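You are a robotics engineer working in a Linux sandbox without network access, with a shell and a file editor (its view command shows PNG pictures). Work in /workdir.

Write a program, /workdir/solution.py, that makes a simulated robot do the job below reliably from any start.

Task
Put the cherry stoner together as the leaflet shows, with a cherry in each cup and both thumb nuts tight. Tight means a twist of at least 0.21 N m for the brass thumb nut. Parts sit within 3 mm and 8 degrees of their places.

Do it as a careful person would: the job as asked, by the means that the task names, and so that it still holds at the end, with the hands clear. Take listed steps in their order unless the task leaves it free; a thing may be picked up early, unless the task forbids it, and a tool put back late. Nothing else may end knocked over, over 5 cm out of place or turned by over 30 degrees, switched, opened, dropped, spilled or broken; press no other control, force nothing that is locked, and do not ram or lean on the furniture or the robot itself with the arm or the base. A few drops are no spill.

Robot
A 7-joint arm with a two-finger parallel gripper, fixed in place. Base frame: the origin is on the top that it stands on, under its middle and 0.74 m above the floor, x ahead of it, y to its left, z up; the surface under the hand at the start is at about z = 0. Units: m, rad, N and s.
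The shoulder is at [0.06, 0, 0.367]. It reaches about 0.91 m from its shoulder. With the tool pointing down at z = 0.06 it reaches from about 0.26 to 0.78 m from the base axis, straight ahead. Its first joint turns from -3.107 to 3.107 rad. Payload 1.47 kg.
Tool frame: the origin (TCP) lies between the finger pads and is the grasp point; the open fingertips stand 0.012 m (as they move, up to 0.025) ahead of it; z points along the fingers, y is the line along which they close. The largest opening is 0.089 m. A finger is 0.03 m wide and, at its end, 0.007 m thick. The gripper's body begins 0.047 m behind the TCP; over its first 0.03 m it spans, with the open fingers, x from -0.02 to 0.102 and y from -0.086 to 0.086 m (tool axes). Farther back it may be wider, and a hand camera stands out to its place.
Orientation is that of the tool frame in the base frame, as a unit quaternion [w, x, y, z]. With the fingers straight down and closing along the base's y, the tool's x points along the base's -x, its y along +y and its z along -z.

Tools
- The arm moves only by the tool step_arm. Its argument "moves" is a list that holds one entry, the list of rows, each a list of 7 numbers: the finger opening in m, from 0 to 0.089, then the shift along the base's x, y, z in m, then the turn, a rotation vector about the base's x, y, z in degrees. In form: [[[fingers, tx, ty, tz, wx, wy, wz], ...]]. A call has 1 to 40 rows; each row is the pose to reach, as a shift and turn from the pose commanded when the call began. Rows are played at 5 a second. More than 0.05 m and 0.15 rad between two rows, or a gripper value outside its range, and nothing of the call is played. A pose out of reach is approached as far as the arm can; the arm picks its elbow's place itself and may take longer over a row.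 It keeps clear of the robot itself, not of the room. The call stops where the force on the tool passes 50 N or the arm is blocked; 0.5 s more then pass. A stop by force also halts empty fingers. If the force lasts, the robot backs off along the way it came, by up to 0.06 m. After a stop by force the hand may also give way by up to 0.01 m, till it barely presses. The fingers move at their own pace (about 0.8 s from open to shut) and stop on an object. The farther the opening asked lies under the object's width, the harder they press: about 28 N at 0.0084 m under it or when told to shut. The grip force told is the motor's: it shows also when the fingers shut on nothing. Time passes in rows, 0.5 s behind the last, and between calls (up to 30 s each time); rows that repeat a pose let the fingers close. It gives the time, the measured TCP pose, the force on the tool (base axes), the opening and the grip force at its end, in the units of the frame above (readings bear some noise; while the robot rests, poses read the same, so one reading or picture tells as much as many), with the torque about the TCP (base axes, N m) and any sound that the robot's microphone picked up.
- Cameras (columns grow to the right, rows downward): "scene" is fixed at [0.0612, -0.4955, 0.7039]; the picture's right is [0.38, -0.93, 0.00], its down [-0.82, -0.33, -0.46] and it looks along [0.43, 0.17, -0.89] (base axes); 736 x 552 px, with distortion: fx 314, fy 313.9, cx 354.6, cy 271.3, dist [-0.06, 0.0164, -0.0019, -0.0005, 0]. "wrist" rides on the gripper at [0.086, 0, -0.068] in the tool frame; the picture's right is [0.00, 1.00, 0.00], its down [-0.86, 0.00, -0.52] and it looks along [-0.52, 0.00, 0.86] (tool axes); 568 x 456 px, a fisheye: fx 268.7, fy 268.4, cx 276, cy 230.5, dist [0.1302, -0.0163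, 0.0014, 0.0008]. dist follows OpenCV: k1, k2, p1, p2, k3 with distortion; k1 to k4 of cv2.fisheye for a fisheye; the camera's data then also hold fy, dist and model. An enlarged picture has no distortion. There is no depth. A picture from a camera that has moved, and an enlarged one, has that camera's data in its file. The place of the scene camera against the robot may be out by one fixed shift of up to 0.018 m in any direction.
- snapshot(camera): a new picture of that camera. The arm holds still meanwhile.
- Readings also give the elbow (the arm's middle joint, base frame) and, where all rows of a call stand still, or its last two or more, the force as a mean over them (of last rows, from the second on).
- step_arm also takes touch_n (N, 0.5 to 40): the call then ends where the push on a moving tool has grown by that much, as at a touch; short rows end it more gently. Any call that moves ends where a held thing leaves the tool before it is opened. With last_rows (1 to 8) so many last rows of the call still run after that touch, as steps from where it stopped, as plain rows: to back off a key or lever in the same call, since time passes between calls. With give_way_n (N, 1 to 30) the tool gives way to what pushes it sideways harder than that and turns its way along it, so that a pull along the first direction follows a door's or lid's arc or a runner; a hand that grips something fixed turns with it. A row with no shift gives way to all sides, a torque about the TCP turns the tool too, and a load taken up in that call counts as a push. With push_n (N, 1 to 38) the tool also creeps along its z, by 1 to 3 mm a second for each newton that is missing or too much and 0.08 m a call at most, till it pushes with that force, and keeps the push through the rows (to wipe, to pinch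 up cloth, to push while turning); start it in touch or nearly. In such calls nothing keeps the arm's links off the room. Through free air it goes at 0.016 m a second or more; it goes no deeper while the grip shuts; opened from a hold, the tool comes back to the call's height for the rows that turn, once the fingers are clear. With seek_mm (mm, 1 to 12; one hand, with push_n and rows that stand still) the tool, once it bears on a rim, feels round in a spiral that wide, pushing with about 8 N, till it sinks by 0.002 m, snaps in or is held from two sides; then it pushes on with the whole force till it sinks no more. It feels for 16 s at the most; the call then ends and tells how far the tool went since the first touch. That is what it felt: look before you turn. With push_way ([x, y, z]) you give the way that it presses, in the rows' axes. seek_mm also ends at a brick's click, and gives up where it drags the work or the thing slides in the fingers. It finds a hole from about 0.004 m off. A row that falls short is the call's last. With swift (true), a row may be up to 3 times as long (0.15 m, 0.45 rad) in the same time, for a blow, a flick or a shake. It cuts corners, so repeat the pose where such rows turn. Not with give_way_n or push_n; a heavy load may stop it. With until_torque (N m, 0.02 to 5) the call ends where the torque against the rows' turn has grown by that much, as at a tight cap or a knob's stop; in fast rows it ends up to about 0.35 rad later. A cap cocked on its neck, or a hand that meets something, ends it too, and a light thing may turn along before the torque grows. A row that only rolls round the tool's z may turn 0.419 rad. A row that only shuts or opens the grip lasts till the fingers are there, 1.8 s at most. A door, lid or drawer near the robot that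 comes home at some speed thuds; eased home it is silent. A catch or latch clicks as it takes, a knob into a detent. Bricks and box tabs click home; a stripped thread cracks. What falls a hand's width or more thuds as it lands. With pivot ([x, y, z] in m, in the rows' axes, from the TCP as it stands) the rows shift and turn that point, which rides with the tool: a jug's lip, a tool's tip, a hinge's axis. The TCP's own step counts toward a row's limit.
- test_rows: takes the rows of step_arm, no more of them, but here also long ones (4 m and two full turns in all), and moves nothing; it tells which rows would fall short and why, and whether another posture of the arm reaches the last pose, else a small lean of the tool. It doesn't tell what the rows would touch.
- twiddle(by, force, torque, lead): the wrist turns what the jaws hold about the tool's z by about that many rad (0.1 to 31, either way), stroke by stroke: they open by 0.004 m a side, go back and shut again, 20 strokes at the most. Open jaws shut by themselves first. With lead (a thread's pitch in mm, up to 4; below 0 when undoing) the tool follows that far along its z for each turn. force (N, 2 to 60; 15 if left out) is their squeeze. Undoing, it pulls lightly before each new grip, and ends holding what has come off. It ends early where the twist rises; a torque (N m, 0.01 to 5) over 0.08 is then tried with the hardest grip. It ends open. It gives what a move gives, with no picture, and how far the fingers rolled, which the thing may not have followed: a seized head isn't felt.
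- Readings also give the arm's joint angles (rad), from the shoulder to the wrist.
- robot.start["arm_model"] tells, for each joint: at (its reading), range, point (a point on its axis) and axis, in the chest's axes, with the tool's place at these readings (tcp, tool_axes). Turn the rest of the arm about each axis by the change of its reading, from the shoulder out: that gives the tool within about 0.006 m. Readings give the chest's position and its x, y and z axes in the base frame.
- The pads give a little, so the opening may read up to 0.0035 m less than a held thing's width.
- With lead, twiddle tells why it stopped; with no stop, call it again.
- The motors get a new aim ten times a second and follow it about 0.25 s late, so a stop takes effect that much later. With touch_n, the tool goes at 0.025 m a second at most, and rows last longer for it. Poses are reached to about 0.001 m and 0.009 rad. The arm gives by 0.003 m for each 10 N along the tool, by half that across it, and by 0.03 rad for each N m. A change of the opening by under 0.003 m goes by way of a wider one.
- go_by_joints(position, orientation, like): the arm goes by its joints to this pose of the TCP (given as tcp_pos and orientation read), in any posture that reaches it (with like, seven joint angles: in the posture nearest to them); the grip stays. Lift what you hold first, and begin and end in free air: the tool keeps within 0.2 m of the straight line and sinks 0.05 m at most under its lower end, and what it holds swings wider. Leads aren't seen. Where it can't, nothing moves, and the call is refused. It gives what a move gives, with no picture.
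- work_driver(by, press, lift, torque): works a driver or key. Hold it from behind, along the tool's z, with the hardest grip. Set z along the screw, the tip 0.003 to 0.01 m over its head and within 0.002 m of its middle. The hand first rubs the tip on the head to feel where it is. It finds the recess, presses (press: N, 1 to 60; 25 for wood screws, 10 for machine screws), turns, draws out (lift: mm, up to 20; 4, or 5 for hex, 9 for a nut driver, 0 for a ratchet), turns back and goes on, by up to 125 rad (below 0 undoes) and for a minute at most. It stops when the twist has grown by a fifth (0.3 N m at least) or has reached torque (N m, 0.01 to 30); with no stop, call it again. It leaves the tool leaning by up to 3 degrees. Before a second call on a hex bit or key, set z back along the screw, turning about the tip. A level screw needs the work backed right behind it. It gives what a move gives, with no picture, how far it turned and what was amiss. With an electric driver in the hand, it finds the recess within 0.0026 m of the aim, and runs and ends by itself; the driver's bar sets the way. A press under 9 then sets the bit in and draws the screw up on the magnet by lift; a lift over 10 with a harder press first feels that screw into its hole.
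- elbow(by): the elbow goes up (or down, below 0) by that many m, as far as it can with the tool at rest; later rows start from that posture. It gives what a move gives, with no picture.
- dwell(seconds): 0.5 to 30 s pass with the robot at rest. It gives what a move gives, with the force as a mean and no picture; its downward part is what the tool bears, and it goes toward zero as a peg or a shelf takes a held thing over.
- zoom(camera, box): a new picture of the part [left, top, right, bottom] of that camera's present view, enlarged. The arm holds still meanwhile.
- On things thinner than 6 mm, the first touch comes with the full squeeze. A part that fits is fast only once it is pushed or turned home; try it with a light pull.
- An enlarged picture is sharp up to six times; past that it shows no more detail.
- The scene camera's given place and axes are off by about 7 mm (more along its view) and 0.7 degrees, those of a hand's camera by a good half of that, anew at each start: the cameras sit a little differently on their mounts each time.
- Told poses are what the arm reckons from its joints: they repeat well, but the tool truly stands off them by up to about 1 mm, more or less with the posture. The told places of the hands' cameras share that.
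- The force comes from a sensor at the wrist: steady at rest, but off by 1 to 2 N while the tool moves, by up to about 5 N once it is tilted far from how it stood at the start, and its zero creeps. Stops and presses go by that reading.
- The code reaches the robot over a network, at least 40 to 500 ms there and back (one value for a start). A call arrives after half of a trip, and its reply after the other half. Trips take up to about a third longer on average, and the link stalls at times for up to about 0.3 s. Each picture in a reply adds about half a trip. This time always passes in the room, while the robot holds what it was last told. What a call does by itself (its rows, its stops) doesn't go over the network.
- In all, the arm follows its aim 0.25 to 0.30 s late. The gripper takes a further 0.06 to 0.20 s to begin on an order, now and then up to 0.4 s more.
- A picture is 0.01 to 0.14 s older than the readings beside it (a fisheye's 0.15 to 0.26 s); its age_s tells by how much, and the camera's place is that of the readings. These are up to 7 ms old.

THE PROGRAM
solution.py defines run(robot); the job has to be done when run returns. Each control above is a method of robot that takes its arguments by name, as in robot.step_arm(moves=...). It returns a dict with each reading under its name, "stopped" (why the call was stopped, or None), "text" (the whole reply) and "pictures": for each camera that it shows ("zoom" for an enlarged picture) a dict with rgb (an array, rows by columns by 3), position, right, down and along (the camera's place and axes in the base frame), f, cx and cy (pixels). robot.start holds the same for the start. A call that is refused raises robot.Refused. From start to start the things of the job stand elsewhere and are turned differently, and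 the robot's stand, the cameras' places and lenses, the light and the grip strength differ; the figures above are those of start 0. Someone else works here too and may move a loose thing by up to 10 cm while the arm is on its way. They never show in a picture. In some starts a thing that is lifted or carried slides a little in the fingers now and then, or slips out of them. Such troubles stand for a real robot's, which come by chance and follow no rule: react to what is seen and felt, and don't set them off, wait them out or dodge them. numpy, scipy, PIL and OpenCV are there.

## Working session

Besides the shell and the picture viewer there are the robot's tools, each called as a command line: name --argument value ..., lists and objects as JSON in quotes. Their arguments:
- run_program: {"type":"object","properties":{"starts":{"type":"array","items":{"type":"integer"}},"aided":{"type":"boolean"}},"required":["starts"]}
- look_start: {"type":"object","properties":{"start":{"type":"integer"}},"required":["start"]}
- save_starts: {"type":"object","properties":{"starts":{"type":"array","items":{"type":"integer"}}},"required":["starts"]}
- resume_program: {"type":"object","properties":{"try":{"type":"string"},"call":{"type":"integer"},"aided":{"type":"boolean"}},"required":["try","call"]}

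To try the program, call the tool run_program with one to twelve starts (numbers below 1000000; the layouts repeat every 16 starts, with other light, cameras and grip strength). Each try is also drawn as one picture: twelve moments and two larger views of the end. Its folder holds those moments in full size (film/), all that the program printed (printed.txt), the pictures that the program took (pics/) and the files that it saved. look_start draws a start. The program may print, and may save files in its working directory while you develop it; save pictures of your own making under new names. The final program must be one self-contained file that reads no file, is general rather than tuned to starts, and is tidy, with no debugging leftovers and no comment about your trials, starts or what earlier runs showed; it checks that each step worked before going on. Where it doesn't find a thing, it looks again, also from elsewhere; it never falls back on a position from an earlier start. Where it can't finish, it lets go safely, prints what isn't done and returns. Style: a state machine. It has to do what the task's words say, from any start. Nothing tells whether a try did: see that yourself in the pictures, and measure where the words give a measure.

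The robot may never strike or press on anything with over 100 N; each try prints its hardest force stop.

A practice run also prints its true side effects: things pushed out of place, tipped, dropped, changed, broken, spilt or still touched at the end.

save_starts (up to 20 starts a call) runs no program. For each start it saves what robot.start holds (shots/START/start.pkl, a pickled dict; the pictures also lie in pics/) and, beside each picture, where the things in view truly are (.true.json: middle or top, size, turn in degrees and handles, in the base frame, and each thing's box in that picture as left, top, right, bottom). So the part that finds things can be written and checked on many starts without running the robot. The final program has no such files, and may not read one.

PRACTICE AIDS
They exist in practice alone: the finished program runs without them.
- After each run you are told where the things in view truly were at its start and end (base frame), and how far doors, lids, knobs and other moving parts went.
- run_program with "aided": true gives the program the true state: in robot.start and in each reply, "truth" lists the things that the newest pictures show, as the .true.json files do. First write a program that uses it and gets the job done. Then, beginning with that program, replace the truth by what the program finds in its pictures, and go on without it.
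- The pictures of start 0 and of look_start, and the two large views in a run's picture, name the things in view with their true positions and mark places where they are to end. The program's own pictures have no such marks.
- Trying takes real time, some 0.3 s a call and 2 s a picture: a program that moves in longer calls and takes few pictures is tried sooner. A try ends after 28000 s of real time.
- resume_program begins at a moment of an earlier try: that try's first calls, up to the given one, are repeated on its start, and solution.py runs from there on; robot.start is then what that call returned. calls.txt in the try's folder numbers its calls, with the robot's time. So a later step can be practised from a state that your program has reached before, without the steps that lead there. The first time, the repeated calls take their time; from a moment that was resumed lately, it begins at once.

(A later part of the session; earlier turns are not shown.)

```bash
cd /workdir && cat src/d_arm.py && cat src/f_plan.py
```

```text
# ---------------------------------------------------------------- the arm

THREAD_PITCH_MM = 1.25
MOST_SECONDS = 3300
FELL_SHORT = "the arm fell short of its path"


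class Setback(Exception):
    """A step did not work out."""


class OutOfTime(Exception):
    """The time for the job is used up."""


def pointing_down(yaw):
    """Tool axes with the fingers straight down and the camera towards yaw."""
    return np.array([[np.cos(yaw), np.sin(yaw), 0], [np.sin(yaw), -np.cos(yaw), 0], [0, 0, -1]])


def tool_at(position, yaw, pitch=0.0):
    """A tool pose; a positive pitch swings the fingers towards the camera's side."""
    return pose(position, pointing_down(yaw)) @ pose(turn=(0, pitch, 0))


def bearing_of(point):
    return float(np.arctan2(point[1] - SHOULDER[1], point[0] - SHOULDER[0]))


def around(radius, bearing, z):
    return np.array([SHOULDER[0] + radius * np.cos(bearing), SHOULDER[1] + radius * np.sin(bearing), z])


def polar(tool):
    """A tool pose as the arm sees it: radius, bearing, height, and the hand's roll and swing at that bearing."""
    bearing = bearing_of(tool[:3, 3])
    axes = flat(0, 0, 0, -bearing)[:3, :3] @ tool[:3, :3]
    swing = turn_between(-UP, axes[:, 2])
    roll = yaw_of(pose(turn=-swing)[:3, :3] @ axes)
    return np.array([np.hypot(*(tool[:3, 3] - SHOULDER)[:2]), bearing, tool[2, 3], roll, *swing[:2]])


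def from_polar(values):
    radius, bearing, z, roll, *swing = values
    axes = flat(0, 0, 0, bearing) @ pose(turn=(*swing, 0))
    return pose(around(radius, bearing, z), axes[:3, :3] @ pointing_down(roll))


def steps_between(a, b, stride, twist):
    return int(max(1, np.ceil(distance(a, b) / stride), np.ceil(angle_between(a, b) / twist)))


def line(a, b, stride=0.04):
    """Poses along the straight line from a (left out) to b."""
    count, turn = steps_between(a, b, stride, 0.13), turn_of(b @ inverse(a))
    return [nudged(a, np.r_[b[:3, 3] - a[:3, 3], turn] * k / count) for k in range(1, count + 1)]


def arc(a, b, stride=0.04):
    """Poses from a (left out) to b that swing round the shoulder and keep the wrist's joints within their range.

    A hand that leans one way at a and another way at b goes through upright.
    """
    start, end = polar(a), polar(b)
    if min(np.hypot(*start[4:]), np.hypot(*end[4:])) > 0.3 and unit(start[4:]) @ unit(end[4:]) < 0.8:
        upright = from_polar((start + end) / 2 * (1, 1, 1, 1, 0, 0))
        return arc(a, upright, stride) + arc(upright, b, stride)
    change = end - start
    length = np.linalg.norm([change[0], change[1] * max(start[0], start[0] + change[0]), change[2]])
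    turn = abs(change[1] + change[3]) + np.hypot(*change[4:]) + abs(change[1]) * np.hypot(*start[4:])
    count = int(max(1, np.ceil(length / stride), np.ceil(turn / 0.13)))
    return [from_polar(start + change * k / count) for k in range(1, count + 1)]


def strain(tool):
    """How awkward a tool pose is for the arm; infinite where it is surely out of reach."""
    axis = tool[:3, 2]
    flange = tool[:3, 3] - 0.247 * axis - SHOULDER
    inward = -unit(flange * (1, 1, 0))
    wrist = flange + 0.076 * unit(np.cross(np.cross(inward, UP), axis))
    stretch, roll = np.linalg.norm(wrist), abs(polar(tool)[3])
    if not 0.1 < stretch < 0.65 or roll > 2.85:
        return np.inf
    forearm = np.arctan2(-wrist @ inward, wrist[2]) + np.arccos(min(1, (stretch + 0.0347 / stretch) / 0.702)) + 0.222
    bent_back = forearm + np.arctan2(-axis @ inward, -axis[2]) - np.pi
    return (30 * max(stretch - 0.6, 0) + 10 * max(0.16 - stretch, 0) + 0.1 * roll + 1.5 * max(roll - 2.1, 0)
            + max(bent_back - 0.4, 0))


class Arm:
    """The robot's controls in terms of tool poses."""

    def __init__(self, robot):
        self.robot, self.camera, self.opening = robot, Camera(robot.start), 0.089
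        self.deadline = robot.start["t"] + MOST_SECONDS
        self.note(robot.start)

    def note(self, reply):
        w, x, y, z = reply["orientation"]
        self.gap, self.squeeze, self.joints = reply["finger_gap"], reply["gripper_force"], reply["joint angles"]
        self.tool = self.camera.true_tool(pose(reply["tcp_pos"], Rotation.from_quat([x, y, z, w]).as_matrix()), self.joints)
        self.stopped, self.reply = reply["stopped"], reply
        if reply["t"] > self.deadline:
            self.deadline += 120
            raise OutOfTime

    @property
    def holds(self):
        return self.squeeze > 0.4 and self.gap > 1.2 * MM

    def rows(self, path):
        rows, turn = [], np.zeros(3)
        for goal in path:
            short = turn_of(goal @ inverse(self.tool))
            turn = min((short, short - 2 * np.pi * unit(short)), key=lambda way: np.linalg.norm(way - turn))
            rows.append([float(v) for v in (self.opening, *(goal[:3, 3] - self.tool[:3, 3]), *np.degrees(turn))])
        return [rows]

    def follow(self, path, **options):
        """Plays a path of tool poses; tells whether it was played to its end."""
        path = list(path)
        while path:
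            path[:1] = line(self.tool, path[0], 0.048)
            count = 1
            while count < min(len(path), 40) and angle_between(self.tool, path[count]) < 3:
                count += 1
            self.note(self.robot.step_arm(moves=self.rows(path[:count]), **options))
            if distance(self.tool, path[count - 1]) > 0.025 or angle_between(self.tool, path[count - 1]) > 0.2:
                self.stopped = self.stopped or FELL_SHORT
            if self.stopped:
                return False
            path = path[count:]
        return True

    def travel(self, path):
        if not self.follow(path):
            raise Setback(f"a move was stopped: {self.stopped}")

    def steady_at(self, goal):
        """Goes to a pose close by and takes up the slack of the joints."""
        for _ in range(4):
            if distance(self.tool, goal) < 0.45 * MM and angle_between(self.tool, goal) < 0.006:
                return
            self.travel(line(self.tool, goal, 0.015))

    def feel_to(self, goal, force):
        """Goes straight to a pose, gently and slower at the end; tells whether it got there without a touch."""
        path = [self.tool] + line(self.tool, goal, 4 * MM)
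        return self.follow(path[1:-2] + line(path[-3:][0], goal, 2 * MM), touch_n=force)

    def seek(self, force):
        """Presses down and feels round for the way in."""
        self.note(self.robot.step_arm(moves=self.rows([self.tool] * 3), push_n=force, seek_mm=3.5, push_way=[0, 0, -1]))

    def set_fingers(self, opening):
        self.opening = opening
        self.note(self.robot.step_arm(moves=self.rows([self.tool] * 3)))

    def can_follow(self, path):
        """Asks the robot whether it would reach a path."""
        picks = np.unique(np.linspace(0, len(path) - 1, 40).astype(int))
        try:
            return "would fall short" not in self.robot.test_rows(moves=self.rows([path[k] for k in picks]))["text"]
        except self.robot.Refused:
            return False

    def unwind(self):
        """Goes by the joints to the plain posture: elbow over the arm, fingers down, camera outward. For free air."""
        radius, bearing, z, *_ = polar(self.tool)
        x, y, z_turn, w = Rotation.from_matrix(pointing_down(bearing)).as_quat().tolist()
        for radius in (max(radius, 0.3), 0.42):
            with contextlib.suppress(self.robot.Refused):
                return self.note(self.robot.go_by_joints(position=around(radius, bearing, max(z, 0.3)).tolist(),
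                                                         orientation=[w, x, y, z_turn], like=[float(bearing), 0, 0, 2, 0, 1.1, 0]))

    def straighten(self):
        """Brings a drifted elbow back over the arm; for an empty hand in free air."""
        if max(abs(self.joints[2]), abs(self.joints[4]) / 2) > 0.35:
            _, bearing, _, roll, *_ = polar(self.tool)
            x, y, z, w = Rotation.from_matrix(self.tool[:3, :3]).as_quat().tolist()
            like = [bearing, self.joints[1], 0, self.joints[3], 0, self.joints[5], -float(roll)]
            with contextlib.suppress(self.robot.Refused):
                self.note(self.robot.go_by_joints(position=self.tool[:3, 3].tolist(), orientation=[w, x, y, z], like=list(map(float, like))))

    def picture(self, box):
        self.note(self.robot.dwell(seconds=0.5))
        reply = self.robot.zoom(camera="wrist", box=[int(v) for v in box])
        view = View(reply["pictures"]["zoom"], self.camera, self.reply["tcp_pos"], self.joints, self.gap)
        DEBUG.picture(view, reply, self)  #D
        return view

    def picture_of(self, points, margin, halves=(70, 205)):
        """An enlarged picture of the points and of margin around them; halves bounds its half width in pixels."""
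        local = apply(inverse(self.camera.frame(self.tool)), points)
        pixels = np.clip(self.camera.fisheye(local), (40, 0), (520, 340))
        half = np.ptp(pixels, axis=0).max() / 2 + margin * self.camera.lens["f"] / np.linalg.norm(local, axis=1).mean()
        middle, half = (pixels.min(0) + pixels.max(0)) / 2, np.clip(half, *halves)
        return self.picture(np.clip(np.r_[middle - half, middle + half], 0, (568, 456, 568, 456)))

    def close_up(self, points):
        """A picture of what is at or between the fingers."""
        return self.picture_of(points, 0.006, (105, 160))

    def twiddle(self, by, torque):
        """Turns the nut in the fingers; tells whether it stood fast against the torque."""
        self.note(self.robot.twiddle(by=by, force=20, torque=torque, lead=THREAD_PITCH_MM * float(np.sign(by))))
        DEBUG.log('  twiddle', by, torque, self.reply.get('fingers rolled'), (self.stopped or '')[-20:], self.tool[2, 3])  #D
        return "torque" in (self.stopped or "")


# ---------------------------------------------------------------- grips and paths

# finger openings (mm): on the way in, as read when holding, asked for to hold, on letting go
FINGERS = {"tub": (24, 2.7, 0, 12), "guard": (24, 2.7, 0, 7.5), "plate": (32, 23, 0, 32), "head": (74, 58, 30, 70),
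           "nut": (37, 30, 18, 37), "spring": (23, 15, 9, 22), "cherry": (31, 22, 17.6, 30)}
PAD = 15.5 * MM
TOUCHING = 0.8 * MM
SQUARE_GRIP = ("nut", "tub", "guard")


def fingers(kind):
    return np.array(FINGERS[kind]) * MM


class Held:
    """A thing in the hand, with its pose in the tool frame and the tracing of its edges."""

    def __init__(self, thing, hold, tracing=None):
        self.thing, self.hold, self.tracing, self.slides = thing, hold, tracing, 0

    @property
    def upright(self):
        """The pose in the tool frame by which the thing is put down; a cherry has no up of its own."""
        return pose(self.hold[:3, 3], (np.pi, 0, 0)) if self.thing.kind == "cherry" else self.hold


def grips(thing):
    """Tool poses that hold the thing, each with a cost."""
    frame, all_round, rolls = thing.frame, np.arange(24) * np.pi / 12, (0,)
    if thing.kind in ("tub", "guard"):
        z, sinks = (30, (16,)) if thing.kind == "tub" else (23, (10,))
        spots = [((x, 42.7 * side, z), (0, np.pi), abs(x) / 20) for x in (-41, -22, 0, 22, 41) for side in SIDES]
        spots += [((62.7 * side, y, z), (np.pi / 2, -np.pi / 2), 0.8 + abs(y) / 20) for y in (-21, 0, 21) for side in SIDES]
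        pitches = (0, 12, -12, 24, -24, 36, -36, 48)
    elif thing.kind == "plate":
        spots, sinks, pitches = [((0, 0, 10), (np.pi / 2, -np.pi / 2), 0)], (3,), (0,)
    elif thing.kind == "head":
        spots, sinks, pitches = [((0, 0, 40), (0, np.pi), 0)], (12, 7), (0, 12, -12, 24, -24)
    elif is_lying(thing):
        along, across = frame[:3, 2], unit(np.cross(UP, frame[:3, 2]))
        frame = pose(thing.position, np.c_[along, across, np.cross(along, across)])
        spots = [((x, 0, 0), (0, np.pi), 0.3 * (x == 0)) for x in (-13, 0, 13)]
        sinks, pitches, rolls = (5.5, 2), (0, 20, -20, 45, 55), (0, 0.22, -0.22)
    else:
        z, sinks = {"spring": (15, (11,)), "nut": (2.5, (7.5, 4.5)), "cherry": (0, (7, 4.5))}[thing.kind]
        up = UP if thing.kind == "cherry" else frame[:3, 2] * np.sign(frame[2, 2])
        heading = np.arctan2(up[1], up[0]) if up[2] < 0.995 else bearing_of(thing.position)
        frame = pose(thing.position, turn_between(UP, up)) @ flat(0, 0, 0, heading)
        spots, pitches = [((0, 0, z), all_round, 0)], (0, 15, -15, 25, -25, 35, -35, 45, 55, 62, 69)
    ahead = tip_ahead(fingers(thing.kind)[1])
    for (spot, yaws, cost), pitch, sink in itertools.product(spots, np.radians(pitches), np.array(sinks) * MM):
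        inset = min(PAD, sink / (2 * abs(np.sin(pitch)) + 1e-9))
        depth = (sink - inset * abs(np.sin(pitch))) / np.cos(pitch)
        for yaw, roll in itertools.product(yaws, rolls):
            tool = tool_at(np.array(spot) * MM, yaw, pitch) @ pose((np.sign(pitch) * (PAD - inset), 0, depth - ahead))
            yield frame @ pose(turn=(roll, 0, 0)) @ tool, cost + 2 * abs(pitch) + 8 * abs(roll) + 150 * (max(sinks) * MM - sink)


def placings(held, frame):
    """(frame, tool pose) pairs that put the held thing at a frame, in every way that its symmetry allows."""
    kind, back = held.thing.kind, inverse(held.upright)
    yaws = (0, np.pi) if kind in OUTLINES else np.arange(24) * np.pi / 12
    frames = [frame @ flat(0, 0, 0, yaw) @ pose(turn=(flip, 0, 0))
              for yaw in yaws for flip in ((0, np.pi) if kind == "spring" else (0,))]
    return [(frame, frame @ back) for frame in frames if (frame @ back)[2, 2] < (-0.3 if kind == "nut" else -0.6)]


def backed(tool, length):
    return tool @ pose((0, 0, -length))


class Room:
    """The obstacles for the hand and what it holds."""

    def __init__(self, scene, held=None, without=()):
        self.scene, self.held = scene, held
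        without = [held.thing] if held else without
        self.known = np.vstack([thing.cloud for thing in scene.things if thing not in without])

    def _near(self, shape, frames, most):
        """The least gap between a shape at these frames and the obstacles; clutter counts as a little larger."""
        corners = np.array([apply(frame, list(itertools.product(*shape.bounds.T))) for frame in frames])
        floor = min(apply(frame, shape.cloud)[:, 2].min() for frame in frames)
        low, high = corners.min((0, 1)) - most, corners.max((0, 1)) + most
        gap = most if floor > 0.5 * MM else floor - 0.5 * MM
        for points, swell in ((self.known, 0), (self.scene.clutter, VOXEL)):
            points = points[np.all((points > low - swell) & (points < high + swell), 1)]
            points = points[points[:, 2] > floor - max(swell, TOUCHING, 0.5 * (most - 0.008))]
            for frame in frames if len(points) else ():
                gap = min(gap, shape.gap_to(apply(inverse(frame), points), most + swell) - swell)
                if gap < -4 * MM:
                    return gap
        return gap

    def hand_gap(self, path, opening, most=0.008):
        return self._near(hand_shape(opening), path, most)

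    def load_gap(self, path, most=0.008):
        return self._near(self.held.thing.shape, [tool @ self.held.hold for tool in path], most) if self.held else most

    def is_clear(self, path, opening):
        """Whether the hand and its load keep a wide berth along the path."""
        lowest = min(apply(tool, hand_shape(opening).cloud)[:, 2].min() for tool in path)
        return lowest > 0.02 and self.hand_gap(path, opening, 0.03) > 0.014 and self.load_gap(path, 0.03) > 0.016

    def route(self, start, goal, opening):
        """Legs between two free poses: up, round the shoulder and down, no higher than is needed."""
        for height in np.arange(min(start[2, 3], goal[2, 3], 0.41), 0.42, 0.015):
            over_start, over_goal = (raised(tool, max(0, height - tool[2, 3])) for tool in (start, goal))
            if self.is_clear([over_start] + arc(over_start, over_goal, 0.015), opening):
                break
        stride = 0.025 if self.held else 0.04
        legs = [(line, start, over_start), (arc, over_start, over_goal), (line, over_goal, goal)]
        return [way(a, b, stride) for way, a, b in legs if not np.allclose(a, b)]

    def low_route(self, start, goal, opening):
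        """A route that rises only where it has to, so that a load that slips has not far to fall."""
        corners, here = [start], start
        while here[2, 3] < 0.3:
            level = [here] + arc(here, raised(goal, here[2, 3] - goal[2, 3]), 0.015)
            free = list(itertools.takewhile(lambda tool: self.is_clear([tool], opening), level))
            if len(free) > 4:
                corners += [here, free[-1]]
                here = free[-1]
            if len(free) == len(level):
                break
            here = raised(here, 0.012)
        legs = [arc(a, b, 0.025) for a, b in zip(corners, corners[1:]) if not np.allclose(a, b)]
        return legs + self.route(corners[-1], goal, opening)

    def ways_out(self, tool, opening):
        """Paths, the best first, that take the hand and its load clear of what stands round them."""
        sideways = [reach * np.array([np.cos(k * np.pi / 6), np.sin(k * np.pi / 6), 0])
                    for reach in (0.025, 0.05, 0.08) for k in range(12)]
        ways = [[raised(tool, 0.05)], [backed(tool, 0.07)]][::-1 if polar(tool)[0] < 0.22 else 1]
        ways += [[raised(tool, 0.003), *(pose(shift) @ raised(tool, z) for z in (0.003, 0.05))] for shift in sideways]
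        least = [min(gap, 2 * MM) - 1.2 * MM for gap in (self.hand_gap([tool], opening), self.load_gap([tool]))]
        for way in ways:
            path = [step for a, b in zip([tool] + way, way) for step in line(a, b, 5 * MM)]
            onward = path + line(way[-1], raised(way[-1], 0.04), 0.01)
            if self.hand_gap(onward, opening) >= least[0] and self.load_gap(onward) >= least[1]:
                yield path

    def approach_cost(self, tool, opening, back=None):
        """The cost of coming to a pose, along the fingers or straight down, from the free space above."""
        start = backed(tool, back) if back else tool
        gap = self.hand_gap([tool], opening)
        if gap > TOUCHING:
            gap = min(gap, self.hand_gap(line(tool, start, 0.02) + line(start, raised(start, 0.1), 0.025), opening))
        return np.inf if gap <= TOUCHING else ((0.008 - gap) / 0.005) ** 2

    def ranked(self, options, cost_of, most):
        """The cheapest few of (least cost, option) pairs, as (cost, option); dearer ones are not worked out."""
        best = []
        for least, option in sorted((entry for entry in options if np.isfinite(entry[0])), key=lambda entry: entry[0]):
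            if len(best) >= most and least >= best[most - 1][0]:
                break
            cost = least + cost_of(option)
            if np.isfinite(cost):
                best = sorted(best + [(cost, option)], key=lambda entry: entry[0])
        return best[:most]

    def best_placings(self, held, frames, most):
        """The best frames, among these and their symmetric twins, for putting the held thing down, with their costs."""
        opening, back = fingers(held.thing.kind)[3], inverse(held.upright)
        options = [(strain(tool) + 2 * (1 + tool[2, 2]), twin) for frame in frames for twin, tool in placings(held, frame)]
        return self.ranked(options, lambda twin: self.approach_cost(twin @ back, opening), most)

    def best_grips(self, thing, goals=(), most=12):
        """The best tool poses for picking the thing up; with goals, only those that can also put it at one of them."""
        known = {}

        def onward(tool):
            hold = inverse(tool) @ thing.frame
            if not goals or thing.kind == "cherry":
                return 0
            if is_tipped(thing) or (thing.kind in SQUARE_GRIP and hold[2, 2] > -0.997):
                return np.inf
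            key = (*np.round(np.r_[hold[:3, 3] * 100, hold[:3, 2]], 2), thing.kind in OUTLINES and round(hold[0, 0]))
            if key not in known:
                known[key] = min([cost for cost, _ in self.best_placings(Held(thing, hold), goals, 1)] + [np.inf])
            return known[key]

        def cost_of(tool):
            cost = onward(tool)
            if cost == np.inf or self.hand_gap([tool], fingers(thing.kind)[1]) <= TOUCHING:
                return np.inf
            cost += 4 * sum(distance(tool, old) < 0.012 and angle_between(tool, old) < 0.4 for old in thing.failed_grips)
            return cost + self.approach_cost(tool, fingers(thing.kind)[0], 0.06)

        options = [(cost + strain(tool), tool) for tool, cost in grips(thing)]
        return [tool for _, tool in self.ranked(options, cost_of, most)]

    def free_spots(self, thing):
        """Frames, the best first, at which the thing can rest on open table away from the base."""
        scene, ahead = self.scene, bearing_of(self.scene.base.position)
        obstacles, clutter = cKDTree(np.vstack([self.known, scene.clutter])[:, :2]), cKDTree(scene.clutter[:, :2])
        rest = LYING if is_lying(thing) else flat(0, 0, REST_HEIGHT.get(thing.kind, 0))
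        low, high = np.sort(apply(rest, thing.shape.bounds), 0)
        footprint = np.array([(x, y, 0) for x in np.linspace(low[0], high[0], 7) for y in np.linspace(low[1], high[1], 3)])
        options = []
        for radius, turn, yaw in itertools.product(np.arange(0.3, 0.63, 0.03), np.arange(-1.4, 1.3, 0.06), (0, np.pi / 2)):
            frame = flat(*around(radius, ahead + turn, 0), yaw_of(scene.base.frame) + yaw)
            room = obstacles.query(apply(frame, footprint)[:, :2], distance_upper_bound=0.1)[0].min()
            if room > 0.025:
                cramped = 8 * max(0.1 - room, 0) + 4 * max(0.25 - clutter.query(frame[:2, 3])[0], 0)
                options.append((distance(frame, thing.frame) + cramped, frame))
        for _, frame in sorted(options, key=lambda entry: entry[0]):
            surround = apply(frame, footprint + 0.045 * np.sign(footprint.round(3)))
            if scene.base.gap_to(surround) > 0.01 and np.all(scene.floor_at(surround) < 0.03):
                yield frame @ rest
```

```bash
cd /workdir && cat src/b_view.py && cat src/y_debug.py && cat /tmp/t23.py
```

```text
# ---------------------------------------------------------------- pictures and edge fitting

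def picture_axes(picture):
    return np.transpose([picture["right"], picture["down"], picture["along"]])


def sample(image, pixels):
    """The image's values at an array of (column, row) pairs; zero outside."""
    spots = np.asarray(pixels, np.float32).reshape(-1, 2)
    grid = np.concatenate([spots, np.zeros((-len(spots) % 1024, 2), np.float32)]).reshape(-1, 1024, 2)
    values = cv2.remap(image, grid, None, cv2.INTER_LINEAR).reshape(-1, *image.shape[2:])
    return values[:len(spots)].reshape(np.shape(pixels)[:-1] + image.shape[2:])


class Camera:
    """The hand camera on the arm, with the errors that calibration finds: six of its mount and one of each joint."""

    PLACE = (0.086, 0.0, -0.068)
    ERROR_SPREAD = np.array([4, 4, 5, 8, 8, 8, 0, 2, 2, 2, 2, 2, 0]) * MM

    def __init__(self, start):
        self.lens, self.model, self.chest = start["pictures"]["wrist"], start["arm_model"], pose(start["chest position"])
        self.mount = pose(self.PLACE, np.array(self.model["tool_axes"]) @ picture_axes(self.lens))
        self.error = np.zeros(13)
        self.table_colour = np.zeros(3)

    def joint_axes(self, joints):
        """Each joint's direction and a point on its axis, at these readings."""
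        frame, axes, points = self.chest, np.array(self.model["axis"]), np.array(self.model["point"])
        for k, turn in enumerate(np.subtract(joints, self.model["at"])):
            frame = frame @ pose(points[k], turn * axes[k]) @ pose(-points[k])
            axes[k], points[k] = frame[:3, :3] @ axes[k], apply(frame, points[k])
        return axes, points

    def true_tool(self, told, joints):
        axes, points = self.joint_axes(joints)
        return nudged(told, self.error[6:] @ np.c_[np.cross(axes, told[:3, 3] - points), axes])

    def frame(self, tool):
        return tool @ self.mount @ pose(self.error[:3], self.error[3:6])

    def fisheye(self, points):
        """Pixels in the full picture of points in the camera's frame."""
        radius = np.hypot(points[:, 0], points[:, 1]) + 1e-12
        angle = np.arctan2(radius, points[:, 2])
        bent = angle * (1 + sum(k * angle ** (2 * i + 2) for i, k in enumerate(self.lens["dist"])))
        return (bent / radius)[:, None] * points[:, :2] * self.lens["f"] + (self.lens["cx"], self.lens["cy"])


class View:
    """One enlarged picture of the hand camera."""

    def __init__(self, picture, camera, tcp, joints, opening):
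        self.camera, self.joints, self.hand = camera, joints, hand_shape(opening, camera=False)
        self.told = pose(tcp, picture_axes(picture) @ camera.mount[:3, :3].T)
        self.f, self.middle = picture["f"], np.array([picture["cx"], picture["cy"]])
        self.rgb = picture["rgb"]  #D
        self.image = np.log(cv2.GaussianBlur(np.float32(picture["rgb"]), (0, 0), 0.9) + 8)
        self.size = np.array(self.image.shape[1::-1])
        self._fields = {}
        self.refresh()

    def refresh(self):
        """Takes over the camera's newest calibration."""
        self.tool = self.camera.true_tool(self.told, self.joints)
        self.frame = self.camera.frame(self.tool)
        self.eye = self.frame[:3, 3]

    def project(self, points):
        local = (points - self.eye) @ self.frame[:3, :3]
        return local[..., :2] / np.maximum(local[..., 2:], 1e-4) * self.f + self.middle

    def rays(self, pixels):
        return np.c_[(pixels - self.middle) / self.f, np.ones(len(pixels))] @ self.frame[:3, :3].T

    def homography(self, plane):
        """Takes (u, v, 1) to pixels, for the plane whose points are plane @ (u, v, 1)."""
        lens = np.array([[self.f, 0, self.middle[0]], [0, self.f, self.middle[1]], [0, 0, 1]])
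        return lens @ self.frame[:3, :3].T @ (plane - np.outer(self.eye, (0, 0, 1)))

    def span(self, length, z):
        """About how many pixels a length at height z covers; odd."""
        return int(length * self.f / max(self.eye[2] - z, 0.05) / 2) * 2 + 1

    def weight(self):
        """For each pixel, how steeply it looks down; zero where the hand is in the way."""
        pixels = (np.stack(np.meshgrid(np.arange(71), np.arange(71)), -1).reshape(-1, 2) + 0.5) * self.size / 71
        rays, back = unit(self.rays(pixels)), inverse(self.tool)
        clear = ~self.hand.hides(apply(back, self.eye), apply(back, self.eye + 0.3 * rays), 3 * MM)
        weight = np.float32(clear * np.maximum(-rays[:, 2], 0) ** 6).reshape(71, 71)
        return cv2.resize(weight, tuple(self.size))

    def shows(self, points, others=(), border=3):
        """Which points lie in the picture and are hidden neither by the hand nor by the other things."""
        pixels, back = self.project(points), inverse(self.tool)
        shown = np.all((pixels > border) & (pixels < self.size - 1 - border), 1)
        shown[shown] = ~self.hand.hides(apply(back, self.eye), apply(back, points[shown]), MM)
        for other in others:
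            shown[shown] = ~other.hides(self.eye, points[shown], 0.5 * MM)
        return shown

    def outline(self, thing, others=()):
        """The thing's visible edge samples (own frame), with their unit normals in the picture."""
        points, tangents = thing.shape.outline(apply(inverse(thing.frame), self.eye))
        shown = self.shows(apply(thing.frame, points), others)
        points, tangents = points[shown], tangents[shown]
        along = unit(self.project(apply(thing.frame, points + 1e-4 * tangents)) - self.project(apply(thing.frame, points)))
        return points, along[:, ::-1] * (-1, 1)

    def edge_field(self, blur):
        """Edge strength, saturated, as the cosine and sine of twice the edge's direction."""
        if blur not in self._fields:
            dx, dy = (cv2.Sobel(self.image, cv2.CV_32F, *order, scale=1 / 8) for order in ((1, 0), (0, 1)))
            field = np.dstack([np.sum(dx * dx - dy * dy, 2), np.sum(2 * dx * dy, 2)])
            field /= np.sum(dx * dx + dy * dy, 2, keepdims=True) + 0.06 ** 2
            self._fields[blur] = cv2.GaussianBlur(field, (0, 0), blur)
        return self._fields[blur]

    def nearest_edges(self, pixels, normals, reach):
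        """Along each normal, the offset of the likeliest edge within reach pixels, and its weight."""
        steps = np.arange(-reach - 1.5, reach + 1.6, 0.5)
        line = pixels[:, None] + steps[:, None] * normals[:, None]
        sideways = (normals[:, ::-1] * (1, -1))[:, None]
        profile = sum(sample(self.image, line + k * sideways) for k in (-1.5, 0, 1.5)) / 3
        slope = np.linalg.norm(profile[:, 2:] - profile[:, :-2], axis=2)
        before, peak, after, steps = slope[:, :-2], slope[:, 1:-1], slope[:, 2:], steps[2:-2]
        inside = np.all((line > 0) & (line < self.size - 1), 2)
        usable = (peak >= after) & (peak > before) & inside[:, :-4] & inside[:, 4:]
        merit = np.sqrt(peak) * usable * np.exp(-(steps / reach) ** 2)
        best = np.arange(len(pixels)), merit.argmax(1)
        bend = np.minimum(before[best] - 2 * peak[best] + after[best], -1e-6)
        offset = steps[best[1]] + np.clip(0.25 * (before[best] - after[best]) / bend, -0.25, 0.25)
        return offset, np.clip((peak[best] - 0.015) / 0.06, 0, 1) * usable[best]

    def pulls(self, thing, others, reach):
        """The thing's visible edge points, how a shift of each changes its offset, and their offsets and weights."""
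        points, normals = self.outline(thing, others)
        if not len(points):
            return np.zeros((0, 3)), np.zeros((0, 3)), np.zeros(0), np.zeros(0)
        points = apply(thing.frame, points)
        pixels, depths = self.project(points), (points - self.eye) @ self.frame[:3, 2:3]
        pulls = np.c_[normals * self.f, -np.sum(normals * (pixels - self.middle), 1)] / depths @ self.frame[:3, :3].T
        return points, pulls, *self.nearest_edges(pixels, normals, reach)


def nudged(frame, change, axes=np.eye(3)):
    """The frame shifted and turned about its own origin by six numbers that are given in axes."""
    return pose(frame[:3, 3] + axes @ change[:3], Rotation.from_rotvec(axes @ change[3:]).as_matrix() @ frame[:3, :3])


def search_edges(thing, views, spread, others=(), axes=np.eye(3), rounds=5, count=240):
    """Moves the thing to where its outline meets most edges, by a random search that narrows round by round."""
    random, spread = np.random.default_rng(0), np.array(spread, float)
    size = np.linalg.norm(thing.shape.bounds[1] - thing.shape.bounds[0]) / 2
    for _ in range(rounds):
        changes = random.normal(size=(count, 6)) * spread
        changes[0] = 0
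        turns = Rotation.from_rotvec(changes[:, 3:] @ axes.T).as_matrix() @ thing.frame[:3, :3]
        merit = np.zeros(count)
        for view in views:
            points, normals = view.outline(thing, others)
            if len(points):
                moved = points @ turns.transpose(0, 2, 1) + (thing.position + changes[:, :3] @ axes.T)[:, None]
                scatter = max(spread[:3].max(), spread[3:].max() * size / 2)
                blur = int(np.clip(0.3 * scatter * view.f / np.linalg.norm(view.eye - thing.position), 1, 12))
                doubled = np.c_[normals[:, 0] ** 2 - normals[:, 1] ** 2, 2 * normals[:, 0] * normals[:, 1]]
                merit += np.sum(sample(view.edge_field(blur), view.project(moved)) * doubled, (1, 2))
        thing.frame = nudged(thing.frame, changes[merit.argmax()], axes)
        spread *= 0.6


def robust_step(rows, offsets, weights, spread, moved, reach):
    """The change of the unknowns that best explains the edges' offsets, and how well each edge then fits."""
    stiffness, step = 1 / np.maximum(spread, 1e-6) ** 2, np.zeros(len(moved))
    for width in (reach, reach / 2, reach / 3, reach / 3):
        trust = 0.3 * weights / (1 + ((offsets - rows @ step) / width) ** 2) ** 2
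        step = np.linalg.solve(rows.T * trust @ rows + np.diag(stiffness), rows.T @ (trust * offsets) - stiffness * moved)
    return step, weights * (np.abs(offsets - rows @ step) < 0.6 * reach)


def fit_edges(thing, views, spread, others=(), axes=np.eye(3), reaches=(5, 3, 2, 2)):
    """Refines the thing's pose on its edges; returns the share of them that fits."""
    moved = np.zeros(6)
    for reach in reaches:
        points, pulls, offsets, weights = map(np.concatenate, zip(*(view.pulls(thing, others, reach) for view in views)))
        if len(points) < 8:
            return 0.0
        rows = np.c_[pulls @ axes, np.cross(points - thing.position, pulls) @ axes]
        step, fits = robust_step(rows, offsets, weights, spread, moved, reach)
        thing.frame, moved = nudged(thing.frame, step, axes), moved + step
    return float(fits.sum()) / max(len(fits), 14 * len(views))


def fit_camera(things, views, reaches):
    """Refines the camera's errors together with the places of some level things; returns the share of edges that fits."""
    camera, moved = views[0].camera, np.zeros((len(things), 6))
    spread = np.r_[camera.ERROR_SPREAD, np.tile((0.01, 0.01, 0, 0, 0, 0.05), len(things))]
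    for reach in reaches:
        parts = []
        for view, (k, thing) in itertools.product(views, enumerate(things)):
            points, pulls, offsets, weights = view.pulls(thing, things[:k] + things[k + 1:], reach)
            turn, (axes, centres) = view.frame[:3, :3], camera.joint_axes(view.joints)
            by_joints = np.sum(pulls[:, None] * np.cross(axes, points[:, None] - centres), 2)
            by_camera = np.c_[pulls @ turn, np.cross(points - view.eye, pulls) @ turn, by_joints]
            by_thing = np.kron(np.eye(len(things))[k], np.c_[pulls, np.cross(points - thing.position, pulls)])
            parts.append((np.c_[-by_camera, by_thing], offsets, weights))
        step, fits = robust_step(*map(np.concatenate, zip(*parts)), spread, np.r_[camera.error, moved.ravel()], reach)
        camera.error, steps = camera.error + step[:13], step[13:].reshape(-1, 6)
        moved += steps
        for thing, step in zip(things, steps):
            thing.frame = nudged(thing.frame, step)
        for view in views:
            view.refresh()
    return float(fits.sum()) / max(len(fits), 14 * len(views))


class Tracing:
    """The edges of a held thing just as one picture shows them; it stands in for the shape in later pictures."""

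    def __init__(self, thing, view):
        points, normals = view.outline(thing)
        points, back = apply(thing.frame, points), inverse(thing.frame)
        pixels, ranges = view.project(points), np.linalg.norm(points - view.eye, axis=1, keepdims=True)
        offsets, weights = view.nearest_edges(pixels, normals, 4)
        points = view.eye + unit(view.rays(pixels + offsets[:, None] * normals)) * ranges
        tangents = (normals[:, ::-1] * (1, -1)) @ (back @ view.frame)[:3, :2].T
        self.edges, self.bounds = (apply(back, points)[weights > 0.6], tangents[weights > 0.6]), thing.shape.bounds

    def outline(self, _eye):
        return self.edges
class Debug:  #D
    def __init__(self): self.n, self.truth, self.t, self.file = 0, {}, 0, None  #D
    def picture(self, view, reply, arm):  #D
        view.n = self.n; self.n += 1; self.t = arm.reply['t']  #D
        os.makedirs('views', exist_ok=True)  #D
        p = {k: v for k, v in reply['pictures']['zoom'].items() if k != 'rgb'}  #D
        pickle.dump(dict(p=p, tcp=view.told[:3, 3], gap=arm.gap, truth=reply.get('truth'), t=self.t, error=arm.camera.error, colour=arm.camera.table_colour, joints=arm.joints), open(f'views/{view.n:03d}.pkl', 'wb'))  #D
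        self.last_truth = reply.get('truth') or []  #D
    def log(self, *a):  #D
        self.file = self.file or open('log.txt', 'w')  #D
        print(f'[{self.t:.0f}s v{self.n - 1}]', *[np.round(x, 4).tolist() if isinstance(x, (np.ndarray, float)) else x for x in a], file=self.file, flush=True)  #D
    def begin(self, robot):  #D
        self.robot = robot = Traced(robot)  #D
        if 'arm_model' in robot.start: pickle.dump(dict(robot.start), open('start.pkl', 'wb')); return robot  #D
        import base64, io, zlib  #D
        u = pickle.Unpickler(io.BytesIO(zlib.decompress(base64.b64decode(RESUME))))  #D
        u.persistent_load = lambda k: robot if k == 'robot' else SHAPES[k[6:]] if k.startswith('shape ') else globals()[k]  #D
        job, name, robot.n = u.load()  #D
        job.find_base = getattr(job, name); job.run()  #D
    def state(self, job, state):  #D
        self.log('>', state.__name__, job.thing and job.thing.kind, job.slot is not None, 'call', self.robot.n)  #D
        os.makedirs('states', exist_ok=True); job.__dict__.pop('find_base', None)  #D
        job.arm.camera.lens = {k: v for k, v in job.arm.camera.lens.items() if k != 'rgb'}  #D
        job.arm.reply = {k: v for k, v in job.arm.reply.items() if k not in ('pictures', 'truth')}  #D
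        if state.__name__ in ('plan', 'grasp', 'release', 'lift'): return  #D
        ids = {id(self.robot): 'robot', **{id(v): 'shape ' + k for k, v in SHAPES.items()}, **{id(v): k for k, v in globals().items() if isinstance(v, type) and v.__module__ == __name__}}  #D
        with open(f'states/{self.robot.n:04d}_{state.__name__}.pkl', 'wb') as f:  #D
            p = pickle.Pickler(f); p.persistent_id = lambda o: ids.get(id(o)); p.dump((job, state.__name__, self.robot.n))  #D
class Traced:  #D
    def __init__(self, robot): self.r, self.n, self.f, self.start, self.Refused = robot, 0, open('trace.txt', 'w'), robot.start, robot.Refused  #D
    def __getattr__(self, name):  #D
        def call(**k):  #D
            self.n += 1; m = k.get('moves', [[]])[0]  #D
            head = f"{self.n} {name} {len(m) or ''} {np.round(np.array(m[-1]) * ([1e3] * 4 + [1] * 3), 1).tolist() if m else ''} { {a: b for a, b in k.items() if a != 'moves'} or ''}"  #D
            try: r = getattr(self.r, name)(**k)  #D
            except self.Refused as e: print(head, 'REFUSED', e, file=self.f, flush=True); raise  #D
            if 'tcp_pos' in r: DEBUG.t = r['t']; head += f" -> {r['t']:.0f}s {np.round(np.array(r['tcp_pos']) * 1e3, 1).tolist()} F{r['force']} T{r['torque']} gap {r['finger_gap'] * 1e3:.1f} {r['gripper_force']}N {r.get('stopped') or ''} {r.get('sound') or r.get('sounds') or ''}"  #D
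            extra = [l for l in r.get('text', '').splitlines() if any(w in l for w in ('sound', 'heard', 'fall short', 'fell short'))]  #D
            print(head.replace(', ', ','), *extra[:2], file=self.f, flush=True); return r  #D
        return call  #D
DEBUG = Debug()  #D
NAMES = {'white stone tub': 'tub', 'white cup plate': 'plate', 'ripe cherry': 'cherry', 'clear splash guard': 'guard', 'red punch head': 'head', 'coil spring': 'spring', 'brass thumb nut': 'nut', 'shallow cherry dish': 'dish', 'peg board': 'board'}  #D
def _error(thing):  #D
    c = apply(thing.frame, thing.shape.bounds.mean(0) * (0, 0, 1)) + (thing.kind == 'head') * thing.frame[:3, 2] * 0.001  #D
    T = [t for t in getattr(DEBUG, 'last_truth', []) if NAMES.get(t['name']) == thing.kind]  #D
    if not T: return ''  #D
    t = min(T, key=lambda t: np.linalg.norm(t['centre'] - c))  #D
    return f"ERR{np.round((c - t['centre']) * 1e3, 1).tolist()} lean {np.degrees(lean_of(thing.frame)):.1f}/{t.get('tilt')}" + (f" yaw {(np.degrees(yaw_of(thing.frame)) - t['yaw'] + 90) % 180 - 90:.1f}" if thing.kind in OUTLINES else '')  #D
DEBUG.error = _error  #D
import sys; sys.path.insert(0,'/workdir/tools')
from st import *
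G=everything(); globals().update({k:v for k,v in G.items() if not k.startswith('__')})
cases=pickle.load(open('/tmp/c1.pkl','rb'))+pickle.load(open('/tmp/c2.pkl','rb'))
def rim_shape(h,inner=True):
    s=walled_shape(h,4); s.edges=np.zeros((0,4,3))
    for side in SIDES:
        for t in ((0,2.6) if inner else (0,)):
            s.lip((-58,(44-t)*side,h),(58,(44-t)*side,h)); s.lip(((64-t)*side,-38,h),((64-t)*side,38,h))
    return s
def load_case(c):
    d,n,kind,e,goal,oth=c; cam,V,T=new_views(G,'runs/'+d,[n-1,n]); cam.error=e; [v.refresh() for v in V]
    return V,T,[Thing(k,f) for k,f in oth if k!=kind]
def perches(kind,goal,h):
    out=[]
    for side in SIDES:
        out.append(goal@pose((0,side*2.5*MM,h/2),(side*h/0.088,0,0)))
        out.append(goal@pose((side*2.5*MM,0,h/2),(0,-side*h/0.128,0)))
    return out+[raised(goal,h)]
if __name__=='__main__':
  S0=SHAPES['guard']
  for c in cases:
    d,n,kind,e,goal,oth=c
    if kind!='guard': continue
    V,T,others=load_case(c); t=nearest(T,kind,goal[:3,3]); out=f"{d} {t['centre'][2]} {t['tilt']}"
    for shape in (S0,rim_shape(28),rim_shape(28,False)):
        G['SHAPES']['guard']=shape; th=Thing(kind,goal)
        r=[best_fit(th,[f],V,others,0.7*MM,True) for f in [goal]+perches(kind,goal,6*MM)]
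        out+=f" | {r[0][0]:.2f} {((r[0][1]-goal)[:2,3]*1e3).round(1)} {np.array([x[0] for x in r[1:]])}"
    print(out)
```

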